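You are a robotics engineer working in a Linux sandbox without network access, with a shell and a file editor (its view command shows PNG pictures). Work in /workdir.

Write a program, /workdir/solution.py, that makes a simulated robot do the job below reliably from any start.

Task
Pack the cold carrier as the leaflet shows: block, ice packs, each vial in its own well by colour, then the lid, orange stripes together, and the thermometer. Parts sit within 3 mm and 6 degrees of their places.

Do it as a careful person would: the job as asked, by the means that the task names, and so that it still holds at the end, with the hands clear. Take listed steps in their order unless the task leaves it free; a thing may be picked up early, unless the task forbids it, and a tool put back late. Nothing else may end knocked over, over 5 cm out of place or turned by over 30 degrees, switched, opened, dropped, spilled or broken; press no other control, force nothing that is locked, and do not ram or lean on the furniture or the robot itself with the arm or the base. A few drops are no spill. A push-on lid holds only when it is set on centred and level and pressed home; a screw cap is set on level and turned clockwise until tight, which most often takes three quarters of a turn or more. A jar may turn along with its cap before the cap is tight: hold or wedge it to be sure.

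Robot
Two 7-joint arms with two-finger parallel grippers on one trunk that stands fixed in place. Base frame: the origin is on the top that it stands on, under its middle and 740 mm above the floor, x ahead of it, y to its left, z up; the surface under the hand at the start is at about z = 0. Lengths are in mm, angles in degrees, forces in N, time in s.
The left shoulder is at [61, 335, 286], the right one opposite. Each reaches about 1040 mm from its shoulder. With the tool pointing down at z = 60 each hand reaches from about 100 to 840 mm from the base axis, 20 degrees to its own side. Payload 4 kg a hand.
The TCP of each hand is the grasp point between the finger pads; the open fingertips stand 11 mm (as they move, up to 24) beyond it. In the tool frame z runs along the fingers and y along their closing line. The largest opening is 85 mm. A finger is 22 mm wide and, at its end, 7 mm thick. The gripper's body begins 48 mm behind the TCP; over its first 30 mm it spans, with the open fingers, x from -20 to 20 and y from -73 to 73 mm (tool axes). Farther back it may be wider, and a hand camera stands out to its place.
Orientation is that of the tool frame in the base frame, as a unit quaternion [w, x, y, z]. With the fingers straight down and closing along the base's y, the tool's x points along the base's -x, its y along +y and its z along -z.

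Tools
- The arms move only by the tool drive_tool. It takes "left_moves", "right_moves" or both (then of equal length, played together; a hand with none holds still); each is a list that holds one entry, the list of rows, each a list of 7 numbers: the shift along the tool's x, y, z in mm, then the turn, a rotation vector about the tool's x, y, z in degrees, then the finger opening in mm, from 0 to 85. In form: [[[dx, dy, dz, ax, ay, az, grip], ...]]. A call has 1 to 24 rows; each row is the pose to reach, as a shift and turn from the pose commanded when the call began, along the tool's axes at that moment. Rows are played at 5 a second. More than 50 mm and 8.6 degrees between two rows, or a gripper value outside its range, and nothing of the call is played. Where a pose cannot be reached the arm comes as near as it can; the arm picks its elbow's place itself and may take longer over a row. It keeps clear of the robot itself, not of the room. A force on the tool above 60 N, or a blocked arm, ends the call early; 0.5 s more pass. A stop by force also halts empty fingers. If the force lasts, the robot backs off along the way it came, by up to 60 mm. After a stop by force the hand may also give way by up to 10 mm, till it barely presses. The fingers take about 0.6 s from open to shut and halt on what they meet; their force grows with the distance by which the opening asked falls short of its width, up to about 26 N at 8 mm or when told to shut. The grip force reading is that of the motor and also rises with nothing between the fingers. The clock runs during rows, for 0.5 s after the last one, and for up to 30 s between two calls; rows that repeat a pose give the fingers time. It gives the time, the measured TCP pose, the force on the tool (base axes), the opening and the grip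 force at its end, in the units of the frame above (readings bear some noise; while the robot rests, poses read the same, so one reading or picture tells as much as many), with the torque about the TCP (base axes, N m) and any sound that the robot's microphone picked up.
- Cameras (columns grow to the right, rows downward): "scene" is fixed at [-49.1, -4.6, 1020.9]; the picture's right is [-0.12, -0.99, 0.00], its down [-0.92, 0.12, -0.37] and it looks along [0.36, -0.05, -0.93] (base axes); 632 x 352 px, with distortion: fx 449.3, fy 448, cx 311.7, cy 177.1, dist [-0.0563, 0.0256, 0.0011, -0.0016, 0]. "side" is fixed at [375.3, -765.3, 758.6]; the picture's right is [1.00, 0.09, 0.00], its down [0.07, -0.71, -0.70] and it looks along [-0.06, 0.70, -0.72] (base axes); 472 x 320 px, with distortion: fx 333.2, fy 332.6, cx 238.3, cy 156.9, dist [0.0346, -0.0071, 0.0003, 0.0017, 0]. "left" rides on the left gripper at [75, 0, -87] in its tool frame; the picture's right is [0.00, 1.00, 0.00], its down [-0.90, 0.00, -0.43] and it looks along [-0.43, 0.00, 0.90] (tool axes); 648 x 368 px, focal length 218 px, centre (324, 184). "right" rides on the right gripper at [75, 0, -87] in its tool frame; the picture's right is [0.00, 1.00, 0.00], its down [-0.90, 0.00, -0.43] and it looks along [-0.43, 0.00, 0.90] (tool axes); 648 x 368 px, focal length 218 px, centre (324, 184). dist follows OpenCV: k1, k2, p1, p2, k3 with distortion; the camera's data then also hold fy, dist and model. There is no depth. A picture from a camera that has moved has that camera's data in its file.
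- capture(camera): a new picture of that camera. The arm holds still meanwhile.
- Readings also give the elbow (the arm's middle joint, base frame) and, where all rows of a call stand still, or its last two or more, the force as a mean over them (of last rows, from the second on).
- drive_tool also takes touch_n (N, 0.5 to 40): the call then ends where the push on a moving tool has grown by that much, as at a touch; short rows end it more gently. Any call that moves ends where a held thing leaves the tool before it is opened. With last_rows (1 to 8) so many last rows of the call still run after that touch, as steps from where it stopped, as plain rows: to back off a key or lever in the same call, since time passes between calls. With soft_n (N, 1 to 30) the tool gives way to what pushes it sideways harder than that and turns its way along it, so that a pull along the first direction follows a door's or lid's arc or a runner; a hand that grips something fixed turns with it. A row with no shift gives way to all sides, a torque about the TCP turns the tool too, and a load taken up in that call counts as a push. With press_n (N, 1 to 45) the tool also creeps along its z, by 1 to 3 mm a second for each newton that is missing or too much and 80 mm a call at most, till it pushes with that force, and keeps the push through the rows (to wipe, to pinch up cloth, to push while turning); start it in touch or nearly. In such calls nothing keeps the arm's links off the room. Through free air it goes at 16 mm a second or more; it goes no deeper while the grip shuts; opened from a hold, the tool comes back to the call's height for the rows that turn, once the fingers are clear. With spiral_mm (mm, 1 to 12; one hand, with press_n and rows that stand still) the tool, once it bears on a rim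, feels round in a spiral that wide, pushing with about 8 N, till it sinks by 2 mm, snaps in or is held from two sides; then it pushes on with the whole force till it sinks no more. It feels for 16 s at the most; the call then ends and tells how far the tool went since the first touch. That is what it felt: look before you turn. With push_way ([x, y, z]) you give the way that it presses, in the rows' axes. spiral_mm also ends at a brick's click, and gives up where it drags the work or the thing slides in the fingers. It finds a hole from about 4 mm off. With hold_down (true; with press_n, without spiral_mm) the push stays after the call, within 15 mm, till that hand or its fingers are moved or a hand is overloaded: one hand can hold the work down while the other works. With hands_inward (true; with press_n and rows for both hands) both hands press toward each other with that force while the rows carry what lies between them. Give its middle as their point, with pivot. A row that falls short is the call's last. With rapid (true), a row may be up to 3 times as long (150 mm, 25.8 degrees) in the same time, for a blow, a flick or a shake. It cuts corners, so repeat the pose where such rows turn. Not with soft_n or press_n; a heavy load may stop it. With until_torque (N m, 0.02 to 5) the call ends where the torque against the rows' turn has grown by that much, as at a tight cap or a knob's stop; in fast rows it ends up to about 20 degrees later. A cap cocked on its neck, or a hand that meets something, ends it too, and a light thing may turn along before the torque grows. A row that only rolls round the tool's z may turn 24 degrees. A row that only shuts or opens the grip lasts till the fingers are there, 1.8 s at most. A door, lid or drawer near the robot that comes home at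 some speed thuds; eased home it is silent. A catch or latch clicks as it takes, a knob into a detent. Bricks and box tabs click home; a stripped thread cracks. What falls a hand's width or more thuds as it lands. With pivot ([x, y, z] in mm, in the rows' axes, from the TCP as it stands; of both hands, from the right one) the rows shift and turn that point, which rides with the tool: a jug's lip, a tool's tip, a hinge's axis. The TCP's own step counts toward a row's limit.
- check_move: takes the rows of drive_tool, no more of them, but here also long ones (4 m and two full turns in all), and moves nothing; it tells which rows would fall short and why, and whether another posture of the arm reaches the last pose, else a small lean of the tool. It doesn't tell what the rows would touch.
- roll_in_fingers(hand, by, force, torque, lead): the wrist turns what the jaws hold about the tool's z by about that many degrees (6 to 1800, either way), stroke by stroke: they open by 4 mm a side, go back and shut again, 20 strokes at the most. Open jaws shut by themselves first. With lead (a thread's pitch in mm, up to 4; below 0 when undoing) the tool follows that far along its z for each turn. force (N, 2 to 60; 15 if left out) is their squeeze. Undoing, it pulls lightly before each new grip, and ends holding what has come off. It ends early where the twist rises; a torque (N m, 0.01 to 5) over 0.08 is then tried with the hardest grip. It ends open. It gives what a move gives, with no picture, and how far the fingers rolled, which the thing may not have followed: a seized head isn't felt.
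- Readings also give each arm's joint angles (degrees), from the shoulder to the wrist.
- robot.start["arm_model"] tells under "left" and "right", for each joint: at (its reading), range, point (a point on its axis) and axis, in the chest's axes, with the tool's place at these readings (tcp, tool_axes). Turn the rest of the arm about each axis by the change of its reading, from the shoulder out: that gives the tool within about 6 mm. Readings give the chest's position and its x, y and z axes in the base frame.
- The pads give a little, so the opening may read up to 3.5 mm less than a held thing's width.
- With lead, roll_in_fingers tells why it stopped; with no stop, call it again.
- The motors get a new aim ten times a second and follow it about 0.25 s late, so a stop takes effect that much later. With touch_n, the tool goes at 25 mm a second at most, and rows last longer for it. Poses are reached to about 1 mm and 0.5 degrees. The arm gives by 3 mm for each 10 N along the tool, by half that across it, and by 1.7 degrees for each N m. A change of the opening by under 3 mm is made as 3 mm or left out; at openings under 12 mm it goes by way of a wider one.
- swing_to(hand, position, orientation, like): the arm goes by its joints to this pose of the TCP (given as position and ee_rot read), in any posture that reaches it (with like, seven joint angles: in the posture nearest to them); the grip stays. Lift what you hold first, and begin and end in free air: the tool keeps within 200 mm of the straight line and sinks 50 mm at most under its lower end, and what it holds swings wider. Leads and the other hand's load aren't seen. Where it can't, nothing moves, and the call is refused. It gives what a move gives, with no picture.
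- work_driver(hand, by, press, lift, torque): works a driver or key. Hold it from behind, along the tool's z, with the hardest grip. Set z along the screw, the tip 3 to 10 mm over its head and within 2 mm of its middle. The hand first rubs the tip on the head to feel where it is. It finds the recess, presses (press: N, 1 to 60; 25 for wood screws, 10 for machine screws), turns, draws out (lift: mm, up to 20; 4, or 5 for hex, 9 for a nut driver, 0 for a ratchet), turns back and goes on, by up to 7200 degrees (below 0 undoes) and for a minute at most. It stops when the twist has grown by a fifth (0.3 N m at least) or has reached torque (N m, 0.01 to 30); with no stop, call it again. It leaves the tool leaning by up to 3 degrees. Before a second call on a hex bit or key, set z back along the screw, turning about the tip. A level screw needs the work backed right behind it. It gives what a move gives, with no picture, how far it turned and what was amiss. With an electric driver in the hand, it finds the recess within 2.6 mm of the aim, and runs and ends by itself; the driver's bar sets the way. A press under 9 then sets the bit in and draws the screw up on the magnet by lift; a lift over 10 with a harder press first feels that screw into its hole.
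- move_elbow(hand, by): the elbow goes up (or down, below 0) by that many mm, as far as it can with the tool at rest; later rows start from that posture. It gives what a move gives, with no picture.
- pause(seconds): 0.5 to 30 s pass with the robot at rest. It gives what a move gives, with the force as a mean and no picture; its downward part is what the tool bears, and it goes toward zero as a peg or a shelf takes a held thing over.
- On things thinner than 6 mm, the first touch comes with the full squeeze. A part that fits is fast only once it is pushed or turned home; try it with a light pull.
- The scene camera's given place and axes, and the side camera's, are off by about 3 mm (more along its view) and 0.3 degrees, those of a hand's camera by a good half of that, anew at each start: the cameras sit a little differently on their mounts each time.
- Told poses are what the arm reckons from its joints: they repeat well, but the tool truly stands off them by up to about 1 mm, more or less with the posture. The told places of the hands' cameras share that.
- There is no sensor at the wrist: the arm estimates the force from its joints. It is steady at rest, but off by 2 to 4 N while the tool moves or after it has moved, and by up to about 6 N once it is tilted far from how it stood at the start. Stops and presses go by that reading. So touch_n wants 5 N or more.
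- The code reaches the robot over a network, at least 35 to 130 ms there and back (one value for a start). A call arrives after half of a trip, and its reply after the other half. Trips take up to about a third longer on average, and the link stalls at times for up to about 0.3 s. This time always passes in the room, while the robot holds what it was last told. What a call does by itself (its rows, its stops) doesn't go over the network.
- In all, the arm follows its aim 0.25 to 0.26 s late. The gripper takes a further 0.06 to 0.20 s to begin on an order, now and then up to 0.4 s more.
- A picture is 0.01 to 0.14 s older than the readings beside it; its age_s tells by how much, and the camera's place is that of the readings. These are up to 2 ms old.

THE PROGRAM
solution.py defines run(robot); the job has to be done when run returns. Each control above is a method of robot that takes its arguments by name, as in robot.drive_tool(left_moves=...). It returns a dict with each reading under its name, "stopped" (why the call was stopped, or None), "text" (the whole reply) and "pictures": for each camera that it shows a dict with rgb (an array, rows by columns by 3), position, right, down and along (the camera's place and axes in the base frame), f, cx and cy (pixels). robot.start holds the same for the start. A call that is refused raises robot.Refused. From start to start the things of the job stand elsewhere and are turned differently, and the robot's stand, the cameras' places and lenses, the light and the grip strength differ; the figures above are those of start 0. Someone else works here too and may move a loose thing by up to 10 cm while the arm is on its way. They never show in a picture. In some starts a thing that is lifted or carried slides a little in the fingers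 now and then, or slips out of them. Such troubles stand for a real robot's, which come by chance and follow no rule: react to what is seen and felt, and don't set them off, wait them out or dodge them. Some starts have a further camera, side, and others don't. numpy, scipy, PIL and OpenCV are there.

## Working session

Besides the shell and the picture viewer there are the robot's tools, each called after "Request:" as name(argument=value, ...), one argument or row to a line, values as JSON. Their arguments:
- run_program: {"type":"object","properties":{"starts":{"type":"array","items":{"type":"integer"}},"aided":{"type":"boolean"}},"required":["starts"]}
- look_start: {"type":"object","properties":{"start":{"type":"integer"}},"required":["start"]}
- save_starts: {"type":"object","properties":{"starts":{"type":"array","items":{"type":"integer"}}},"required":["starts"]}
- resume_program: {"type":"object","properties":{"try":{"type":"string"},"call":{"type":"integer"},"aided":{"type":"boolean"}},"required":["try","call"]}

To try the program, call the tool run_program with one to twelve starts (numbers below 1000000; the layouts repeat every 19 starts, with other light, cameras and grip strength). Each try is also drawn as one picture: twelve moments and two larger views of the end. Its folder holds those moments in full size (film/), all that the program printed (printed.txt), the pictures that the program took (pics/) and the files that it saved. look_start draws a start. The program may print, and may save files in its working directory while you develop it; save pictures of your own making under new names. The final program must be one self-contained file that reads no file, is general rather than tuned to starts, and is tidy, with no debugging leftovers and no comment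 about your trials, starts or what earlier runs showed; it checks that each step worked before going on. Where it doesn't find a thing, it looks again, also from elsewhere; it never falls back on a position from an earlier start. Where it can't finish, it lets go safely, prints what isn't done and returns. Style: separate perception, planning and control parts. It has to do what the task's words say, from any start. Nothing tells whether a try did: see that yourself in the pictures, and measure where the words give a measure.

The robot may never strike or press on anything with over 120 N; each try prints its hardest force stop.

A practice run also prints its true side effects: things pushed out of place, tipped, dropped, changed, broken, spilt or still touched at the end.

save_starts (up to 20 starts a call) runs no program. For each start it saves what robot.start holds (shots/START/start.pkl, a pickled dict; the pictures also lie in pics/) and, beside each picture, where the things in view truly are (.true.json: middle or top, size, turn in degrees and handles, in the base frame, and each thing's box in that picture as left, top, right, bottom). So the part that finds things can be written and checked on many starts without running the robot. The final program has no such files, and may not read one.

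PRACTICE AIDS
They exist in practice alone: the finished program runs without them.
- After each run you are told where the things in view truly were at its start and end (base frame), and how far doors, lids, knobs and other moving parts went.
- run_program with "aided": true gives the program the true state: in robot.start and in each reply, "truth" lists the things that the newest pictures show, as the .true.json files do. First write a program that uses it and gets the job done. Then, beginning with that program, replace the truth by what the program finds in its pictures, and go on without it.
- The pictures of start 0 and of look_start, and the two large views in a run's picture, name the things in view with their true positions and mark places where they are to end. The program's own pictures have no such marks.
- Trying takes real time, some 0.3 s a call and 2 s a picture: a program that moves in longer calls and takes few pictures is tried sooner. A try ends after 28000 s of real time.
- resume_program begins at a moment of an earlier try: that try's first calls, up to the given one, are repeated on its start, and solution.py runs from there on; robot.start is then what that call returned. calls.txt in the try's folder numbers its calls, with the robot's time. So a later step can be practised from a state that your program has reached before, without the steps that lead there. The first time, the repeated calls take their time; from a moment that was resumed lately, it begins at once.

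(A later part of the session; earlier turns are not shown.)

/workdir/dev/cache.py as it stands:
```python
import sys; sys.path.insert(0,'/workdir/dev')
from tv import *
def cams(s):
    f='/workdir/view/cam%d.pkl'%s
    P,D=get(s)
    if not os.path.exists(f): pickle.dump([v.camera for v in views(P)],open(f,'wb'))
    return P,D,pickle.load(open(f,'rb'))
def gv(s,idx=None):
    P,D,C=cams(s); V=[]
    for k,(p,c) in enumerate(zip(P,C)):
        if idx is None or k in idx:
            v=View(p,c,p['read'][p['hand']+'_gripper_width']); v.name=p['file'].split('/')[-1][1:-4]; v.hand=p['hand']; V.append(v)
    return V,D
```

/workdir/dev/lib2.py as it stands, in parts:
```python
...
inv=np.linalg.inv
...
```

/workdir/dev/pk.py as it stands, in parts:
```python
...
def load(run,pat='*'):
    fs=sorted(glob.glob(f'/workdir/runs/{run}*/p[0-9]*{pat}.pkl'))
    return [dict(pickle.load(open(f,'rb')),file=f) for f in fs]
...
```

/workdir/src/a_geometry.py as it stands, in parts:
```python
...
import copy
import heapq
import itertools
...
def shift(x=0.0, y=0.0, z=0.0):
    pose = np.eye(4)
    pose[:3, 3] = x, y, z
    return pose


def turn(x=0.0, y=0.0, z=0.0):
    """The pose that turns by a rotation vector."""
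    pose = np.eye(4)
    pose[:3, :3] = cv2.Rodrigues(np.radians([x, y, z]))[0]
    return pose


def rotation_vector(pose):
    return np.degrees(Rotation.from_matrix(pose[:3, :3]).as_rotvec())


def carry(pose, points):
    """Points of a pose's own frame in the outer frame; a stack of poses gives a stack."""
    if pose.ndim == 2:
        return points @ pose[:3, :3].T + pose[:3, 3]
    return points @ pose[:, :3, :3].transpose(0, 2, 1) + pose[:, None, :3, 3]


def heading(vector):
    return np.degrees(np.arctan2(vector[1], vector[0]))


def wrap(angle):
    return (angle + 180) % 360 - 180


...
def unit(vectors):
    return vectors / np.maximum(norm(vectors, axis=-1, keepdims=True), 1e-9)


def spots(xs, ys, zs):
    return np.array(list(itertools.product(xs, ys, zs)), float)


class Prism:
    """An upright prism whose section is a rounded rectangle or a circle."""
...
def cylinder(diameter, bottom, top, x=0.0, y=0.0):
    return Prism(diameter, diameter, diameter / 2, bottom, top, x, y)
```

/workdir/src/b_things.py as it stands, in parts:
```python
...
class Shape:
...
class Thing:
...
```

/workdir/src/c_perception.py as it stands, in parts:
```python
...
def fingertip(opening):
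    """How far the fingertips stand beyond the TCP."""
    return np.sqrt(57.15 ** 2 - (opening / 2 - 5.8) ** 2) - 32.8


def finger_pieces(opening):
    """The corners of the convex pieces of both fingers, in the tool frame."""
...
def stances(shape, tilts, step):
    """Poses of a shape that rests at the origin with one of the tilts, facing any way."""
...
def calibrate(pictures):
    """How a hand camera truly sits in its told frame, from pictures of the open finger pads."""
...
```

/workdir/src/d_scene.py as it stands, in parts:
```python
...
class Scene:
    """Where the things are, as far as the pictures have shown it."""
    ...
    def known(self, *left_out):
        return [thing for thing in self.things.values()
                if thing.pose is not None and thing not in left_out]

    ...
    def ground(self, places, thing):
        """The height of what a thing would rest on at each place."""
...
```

```bash
cd /workdir
cat > src/e_planning.py <<'E'
# ======================================================================================
# Planning
# ======================================================================================

SHOULDERS = {"left": np.array([58, 333, 286]), "right": np.array([58, -333, 286])}
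UPPER_ARM, FOREARM, HAND_LENGTH = 420.8, 314.4, 309.5
DOWN = np.diag([-1.0, 1, -1, 1])
ROW_SHIFT, ROW_TURN = 44, 7.5
TRAVEL_MARGIN, TRAVEL_HEIGHT = 10, 95
STAND = Thing("stand", Shape([cylinder(100, 0, 125), Prism(90, 60, 0, 60, 130, x=40)]
                             + [cylinder(104, 0, 340, 60, y) for y in (-330, 330)]), np.eye(4))
WALL = Shape([Prism(40, 1600, 0, 0, 500, x=20)])
IDLE_HAND = Shape([cylinder(220, -20, 360)])


def tool_pose(point, yaw=180, lean=0):
    """The tool pointing down at a point, with its camera on the far side unless turned."""
    return shift(*point) @ turn(z=yaw) @ DOWN @ turn(y=lean)


def raised(pose, by):
    return shift(z=by) @ pose


def apart(first, second):
    """The distance and the angle between two poses."""
    between = inv(first) @ second
    return norm(between[:3, 3]), norm(rotation_vector(between))


def glide(start, goal, long_way=False, spacing=ROW_SHIFT):
    """Poses along the straight line to the goal, turning about the vertical either way round."""
    def lean_and_yaw(pose):
        axis = np.cross([0, 0, -1], pose[:3, 2])
        lean = unit(axis) * np.degrees(np.arctan2(norm(axis), -pose[2, 2]))
        return np.append(lean, heading((turn(*-lean) @ pose @ DOWN)[:, 0]))

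    first, way = lean_and_yaw(start), goal[:3, 3] - start[:3, 3]
    change = lean_and_yaw(goal) - first
    change[3] = wrap(change[3]) - long_way * np.copysign(360, wrap(change[3]))
    count = int(np.ceil(max(norm(way) / spacing, (norm(change[:3]) + abs(change[3])) / ROW_TURN, 1)))
    return [shift(*(start[:3, 3] + part * way)) @ turn(*(first + part * change)[:3])
            @ turn(z=first[3] + part * change[3]) @ DOWN for part in np.arange(1, count + 1) / count]


def posture(hand, poses):
    """With the elbow up: the wrist's distance from the shoulder, its bend, and its roll, which
    has its limits at 0 and 360."""
    span = poses[..., :3, 3] - HAND_LENGTH * poses[..., :3, 2] - SHOULDERS[hand]
    distance, outward = norm(span, axis=-1, keepdims=True), unit(span)
    along = (UPPER_ARM ** 2 - FOREARM ** 2 + distance ** 2) / (2 * distance)
    upward = unit([0, 0, 1] - outward * outward[..., 2:])
    elbow = along * outward + np.sqrt(np.maximum(UPPER_ARM ** 2 - along ** 2, 0)) * upward
    x, y, z = np.moveaxis(np.einsum("...ij,...i->...j", poses[..., :3, :3], unit(elbow - span)), -1, 0)
    return distance[..., 0], np.degrees(np.arccos(np.clip(-z, -1, 1))), np.degrees(np.arctan2(y, x)) % 360


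def strain(hand, poses):
    """How awkward each pose is for the arm; infinite where it is out of reach."""
    distance, bend, roll = posture(hand, poses)
    lean = np.degrees(np.arccos(np.clip(-poses[..., 2, 2], -1, 1)))
    twist = np.abs(roll - 180)
    across = -np.sign(SHOULDERS[hand][1]) * poses[..., 1, 3]
    cost = (lean + 0.05 * twist + 0.08 * np.maximum(across, 0) + np.maximum(twist - 125, 0)
            + 0.5 * (np.maximum(290 - distance, 0) + np.maximum(distance - 660, 0))
            + np.maximum(bend - 100, 0) + 2 * np.maximum(30 - bend, 0))
    within = (distance > 255) & (distance < 715) & (bend < 112) & (twist < 158) & (lean < 65)
    return np.where(within, cost, np.inf)


def can_pass(hand, path):
    """Whether the wrist stays in reach and off the limit of its roll along a path."""
    distance, bend, roll = posture(hand, np.array(path))
    return (248 < distance.min() and distance.max() < 725 and bend.max() < 115
            and np.abs(np.diff(roll)).max(initial=0) < 90)


@functools.lru_cache
def hand_balls(opening):
    """Balls in the tool frame that cover the hand, with more margin away from the fingertips."""
    points = []
    for piece in finger_pieces(opening):
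        rim = piece[len(piece) // 2:]
        for first, last in zip(rim, np.roll(rim, 1, axis=0)):
            count = int(norm(last - first) / (4 if len(rim) == 4 else 8)) + 1
            edge = np.linspace(first, last, count, endpoint=False)
            points += [edge * [across, 1, 1] for across in np.linspace(-1, 1, 5)]
    points = np.vstack(points)
    body = np.array([(0, 0, z, 56) for z in range(-115, -330, -35)]
                    + [(82, 0, -98, 36), (62, 0, -140, 42)])
    return (np.vstack([points, body[:, :3]]),
            np.append(0.3 + 0.06 * (fingertip(opening) - points[:, 2]), body[:, 3]))


def clearance(poses, opening, obstacles, load=None):
    """The least gap between the hand, with its load, and the table or an obstacle; and the
    least height above the table."""
    points, radii = hand_balls(round(opening))
    if load:
        points = np.vstack([points, carry(load.pose, load.shape.skin)])
        radii = np.append(radii, np.zeros(len(load.shape.skin)))
    points, radii = carry(np.array(poses), points).reshape(-1, 3), np.tile(radii, len(poses))
    gap = height = (points[:, 2] - radii).min()
    for thing in obstacles:
        near = np.flatnonzero(norm(points - thing.middle, axis=1) - radii < thing.shape.reach + 25)
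        if len(near):
            own = carry(inv(thing.pose), points[near])
            gap = min(gap, *((solid.distance(own) - radii[near]).min() for solid in thing.shape.solids))
    return gap, height


@dataclass(eq=False)
class Grasp:
    pose: np.ndarray  # of the tool, in the thing's frame
    width: float
    cost: float


def pinches(frame, width, leans, beyond, aside=0.0, cost=0.0):
    """Grasps that close along the frame's y and lean about it.

    The frame's origin comes to lie that far behind the fingertips and aside of their middle.
    """
    return [Grasp(frame @ DOWN @ turn(y=side * lean) @ shift(side * aside, 0, beyond - fingertip(width))
                  @ turn(z=flip), width, cost)
            for lean in leans for side in ((1, -1) if lean else (1,)) for flip in (0, 180)]


def symmetries(shape):
    """The turns that leave a shape looking the same."""
    if shape.round:
        return [turn(z=angle) for angle in range(0, 360, 15)]
    turns = {LID: [], BLOCK: [(0, 0, 180)], ICE_PACK: [(0, 0, 180), (180, 0, 0), (0, 180, 0)]}[shape]
    return [shift(*shape.middle) @ turn(*axes) @ shift(*-shape.middle) for axes in [(0, 0, 0)] + turns]


@functools.lru_cache
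def grasps_of(shape):
    across = turn(z=90)
    if shape is LID:
        grasps = pinches(shift(z=85), 16, (0, 10, 20, 30), 9)
    elif shape is BLOCK:
        grasps = (pinches(shift(z=38), 54, (0, 10, 20), 6)
                  + pinches(shift(36, 0, 30), 54, (45, 135), 8, cost=60)
                  + pinches(shift(36, 0, 12), 54, (45, 135), 8, cost=60)
                  + pinches(shift(z=4), 54, (180,), 6, cost=60))
    elif shape is ICE_PACK:
        grasps = (pinches(shift(z=58) @ across, 18, (0, 10, 20), 5.5)
                  + pinches(shift(z=58) @ across, 18, (20, 30), 2, cost=5)
                  + pinches(shift(0, 19, 59) @ across, 18, (45,), 3, cost=20)
                  + pinches(shift(z=54), 56, (0, 15, 30), 10, cost=25)
                  + pinches(shift(z=56), 56, (35, 45, 55), 5, 5.5, cost=25))
    elif shape is THERMOMETER:
        grasps = (pinches(shift(z=43), 32, (0, 10), 5)
                  + pinches(shift(z=44), 32, (20, 35, 45, 55), 3.2, -3.5)
                  + pinches(shift(z=39.2), 32, (125, 135, 145), 3.2, -3.5)
                  + pinches(shift(10.5, 0, 41.7) @ turn(y=90) @ across, 12.5, (0,), 5.5, cost=30))
    else:
        grasps = (pinches(shift(z=43), 13, (0, 10, 20, 30), 7)
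                  + pinches(shift(z=44), 13, (40, 50), 4, cost=5)
                  + pinches(shift(z=44.5), 13, (35, 45, 55), 3.7, 7.3, cost=10)
                  + pinches(shift(z=8), 13, (135,), 4, cost=10)
                  + pinches(shift(z=25), 13, (90,), 5, cost=20))
    found = {}
    for turned, grasp in itertools.product(symmetries(shape), grasps):
        pose = turned @ grasp.pose
        found.setdefault(pose_key(pose), Grasp(pose, grasp.width, grasp.cost))
    return list(found.values())


def pose_key(pose):
    return (np.round(pose, 2) + 0.0).tobytes()


@dataclass
class Transfer:
    """A way to bring a thing to a target with one grasp."""
    cost: float
    hand: str
    grasp: Grasp
    pick: np.ndarray
    opening: float
    place: np.ndarray
    release: float


class Planner:
    """Chooses grasps, viewpoints and routes that keep clear of what the scene holds."""

    def __init__(self, scene):
        self.scene = scene
        self.failures = []  # (hand, tool pose) of what has gone wrong before

    def obstacles(self, hand, *left_out):
        leaflet = self.scene.things["leaflet"].pose
        wall = Thing("wall", WALL, shift(700 if leaflet is None else leaflet[0, 3] + 170))
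        idle = Thing("idle hand", IDLE_HAND, shift(*parking("left" if hand == "right" else "right")[:3, 3]))
        return self.scene.known(*left_out) + [STAND, wall, idle]

    def routes(self, hand, start, goal, opening, load=None):
        """Paths that rise, cross and sink to the goal, the lowest first."""
        obstacles = self.obstacles(hand)
        far = norm(goal[:2, 3] - start[:2, 3]) > 130 or apart(start, goal)[1] > 40
        for extra in (0, 20, 45, 80, 130, 190):
            height = max(start[2, 3], goal[2, 3]) + extra
            first, last = (raised(pose, height - pose[2, 3]) for pose in (start, goal))
            middle = tool_pose((400, (start[1, 3] + goal[1, 3]) / 2, height))
            crossings = [glide(first, last), glide(first, last, True)]
            if far:
                crossings += [glide(first, middle, there) + glide(middle, last, on)
                              for there, on in itertools.product((False, True), repeat=2)]
            rise = glide(start, first) + [first] if height > start[2, 3] + 5 else []
            sink = [last] + glide(last, goal) if height > goal[2, 3] + 5 else []
            for crossing in crossings:
                path = rise + crossing + sink if rise or sink or far else glide(start, goal)
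                if can_pass(hand, [start] + path):
                    gap, lowest = clearance([first] + crossing, opening, obstacles, load)
                    if gap >= TRAVEL_MARGIN and (lowest >= TRAVEL_HEIGHT or not far):
                        yield path

    def in_the_clear(self, hand, pose, opening, load=None):
        """The pose, raised as little as it takes to be clear of everything; None if it can't be."""
        obstacles = self.obstacles(hand)
        for extra in (0, 15, 30, 50, 75, 105):
            higher = raised(pose, extra)
            if (can_pass(hand, [higher]) and 12 < posture(hand, higher)[2] < 348
                    and clearance([higher], opening, obstacles, load)[0] >= TRAVEL_MARGIN + 3):
                return higher
        return None

    def beside(self, hand, pose, spread, opening, load=None):
        """Viewpoints to the sides of a pose, the most useful first."""
        sideways = unit(pose[:3, 1] * [1, 1, 0])
        options = []
        for cost, angle in ((0, 0), (0, 180), (60, 90), (60, -90)):
            moved = shift(*carry(turn(z=angle), spread * sideways)) @ pose
            moved = self.in_the_clear(hand, moved, opening, load)
            if moved is not None:
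                options.append((cost + moved[2, 3] + min(strain(hand, moved), 150), moved))
        return [moved for _, moved in sorted(options, key=lambda option: option[0])]

    def viewpoint(self, hand, point, distance):
        """A handy pose of the open hand that looks at a point from a distance; None if none."""
        poses = np.array([tool_pose(point, yaw, lean) @ shift(z=-distance)
                          for yaw in range(0, 360, 30) for lean in (0, -20, 20, -35, 35)])
        costs = strain(hand, poses) + 30 * (1 - poses[:, 0, 0])
        for index in np.argsort(costs)[:12]:
            pose = self.in_the_clear(hand, poses[index], 85) if costs[index] < np.inf else None
            if pose is not None:
                return pose
        return None

    def _finger_room(self, hand, pose, width, gaps, obstacles):
        """The cost of the tightness round a pose, and how far the fingers may open there."""
        column = [raised(pose, height) for height in (0, 7, 16, 30, 50)]
        if not can_pass(hand, column):
            return np.inf, width
        shut = clearance([pose], width, obstacles[1:])[0]
        best = np.inf, width
        for narrowness, gap in gaps if shut > -1 else ():
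            spare = min(shut, clearance(column, width + gap, obstacles)[0])
            if spare > -1:
                best = min(best, (narrowness + 4 * max(0, 4 - spare) + 30 * max(0, -spare), width + gap))
            if spare >= min(shut, 4):
                break
        again = sum(hand == tried and max(apart(pose, failed)) < 12 for tried, failed in self.failures)
        return best[0] + 25 * again, best[1]

    def transfers(self, tools, thing, targets, grasps=None):
        """Ways to bring a thing to one of the (pose, cost) targets, the best first.

        tools gives the present pose of each hand that may do it. With grasps given, the thing
        is in the hand already.
        """
        held, grasps = grasps is not None, grasps or grasps_of(thing.shape)
        poses = np.array([grasp.pose for grasp in grasps])
        places = np.array([pose for pose, _ in targets])[:, None] @ poses
        hands, costs, picks = list(tools), [], {}
        for hand in hands:
            picks[hand] = tools[hand][None] if held else thing.pose @ poses
            now, then, last = (posture(hand, pose)[2] for pose in (tools[hand], picks[hand], places))
            costs.append([grasp.cost for grasp in grasps] + np.array([[cost] for _, cost in targets])
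                         + (0 if held else strain(hand, picks[hand])) + strain(hand, places)
                         + 0.06 * np.abs(then - now) + (0.3 if held else 0.03) * np.abs(last - then))
        costs, rooms, ready = np.array(costs), {}, []

        def room(hand, pose, grasp, thing_pose, gaps):
            key = hand, pose_key(pose), gaps
            if key not in rooms:
                obstacles = [Thing(thing.name, thing.shape, thing_pose)] + self.obstacles(hand, thing)
                rooms[key] = self._finger_room(hand, pose, grasp.width, gaps, obstacles)
            return rooms[key]

        for flat in np.argsort(costs, axis=None)[:np.isfinite(costs).sum()]:
            while ready and ready[0][0] <= costs.flat[flat]:
                yield heapq.heappop(ready)[2]
            which, target, index = np.unravel_index(flat, costs.shape)
            hand, grasp, place = hands[which], grasps[index], places[target, index]
            pick = picks[hand][index]
            tight, opening = (0, 0) if held else room(
                hand, pick, grasp, thing.pose, ((0, 22), (6, 15), (16, 10)))
            if tight < np.inf:
                cramped, release = room(hand, place, grasp, targets[target][0], ((0, 14), (4, 9)))
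                cost = costs.flat[flat] + tight + cramped
                if cost < np.inf:
                    heapq.heappush(ready, (cost, flat, Transfer(cost, hand, grasp, pick, opening, place, release)))
        while ready:
            yield heapq.heappop(ready)[2]

    def free_spots(self, thing, near):
        """Flat, empty places where a thing can be set down, the handiest first."""
        places = spots(range(220, 521, 20), range(-500, 501, 20), [0])
        places[:, 2] = self.scene.ground(places, thing)
        room = np.full(len(places), 110.0)
        for offset in spots((-1, 0, 1), (-1, 0, 1), [0]) * (thing.shape.reach + 20):
            room[self.scene.ground(places + offset, thing) != places[:, 2]] = 0
        for hole in self.scene.holes:
            room = np.minimum(room, 2 * norm(places[:, :2] - hole[:2], axis=1))
        for other in self.obstacles("left", thing):
            own = carry(inv(other.pose), places + [0, 0, 10])
            for solid in other.shape.solids:
                if solid is not BOARD.solids[0]:
                    room = np.minimum(room, solid.distance(own))
        merit = (room - 0.05 * norm(places[:, :2] - near[:2], axis=1) - 0.1 * np.abs(places[:, 0] - 380)
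                 + 30 * (places[:, 2] > 0) - 1000 * (places[:, 2] > BOARD_TOP + 5))
        return places[np.argsort(-merit)]

    def rests(self, thing, near):
        """Poses in which a thing can lie or stand at a free spot."""
        spot = self.free_spots(thing, near)[0]
        tilts = [lean for group in thing.shape.rests for lean in group
                 if lean[0] % 90 == lean[1] % 90 == 0]
        if thing.shape is THERMOMETER:
            tilts = [(90, 0), (180, 0)]
        step = 2 * np.pi * thing.shape.reach / (1.5 * 7.9)
        return shift(*spot) @ stances(thing.shape, tilts, step)

    def detours(self, tools, thing, targets):
        """Ways to lay a thing down afresh, so that a second grasp can bring it to a target."""
        stops = []
        for rest in self.rests(thing, thing.middle):
            stand_in = copy.copy(thing)
            thing.pose, before = rest, thing.pose
            onward = next(self.transfers(tools, thing, targets), None)
            thing.pose = before
            if onward:
                stops += [(rest @ turned, onward.cost) for turned in symmetries(thing.shape)]
        return self.transfers(tools, thing, stops) if stops else iter(())


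def parking(hand):
    return tool_pose((330, np.copysign(560, SHOULDERS[hand][1]), 320))


E
sed -i 's/^import heapq/import functools\nimport heapq/' src/a_geometry.py; sed -i '/stand_in = copy.copy/d' src/e_planning.py
```

```text
(no output)
```

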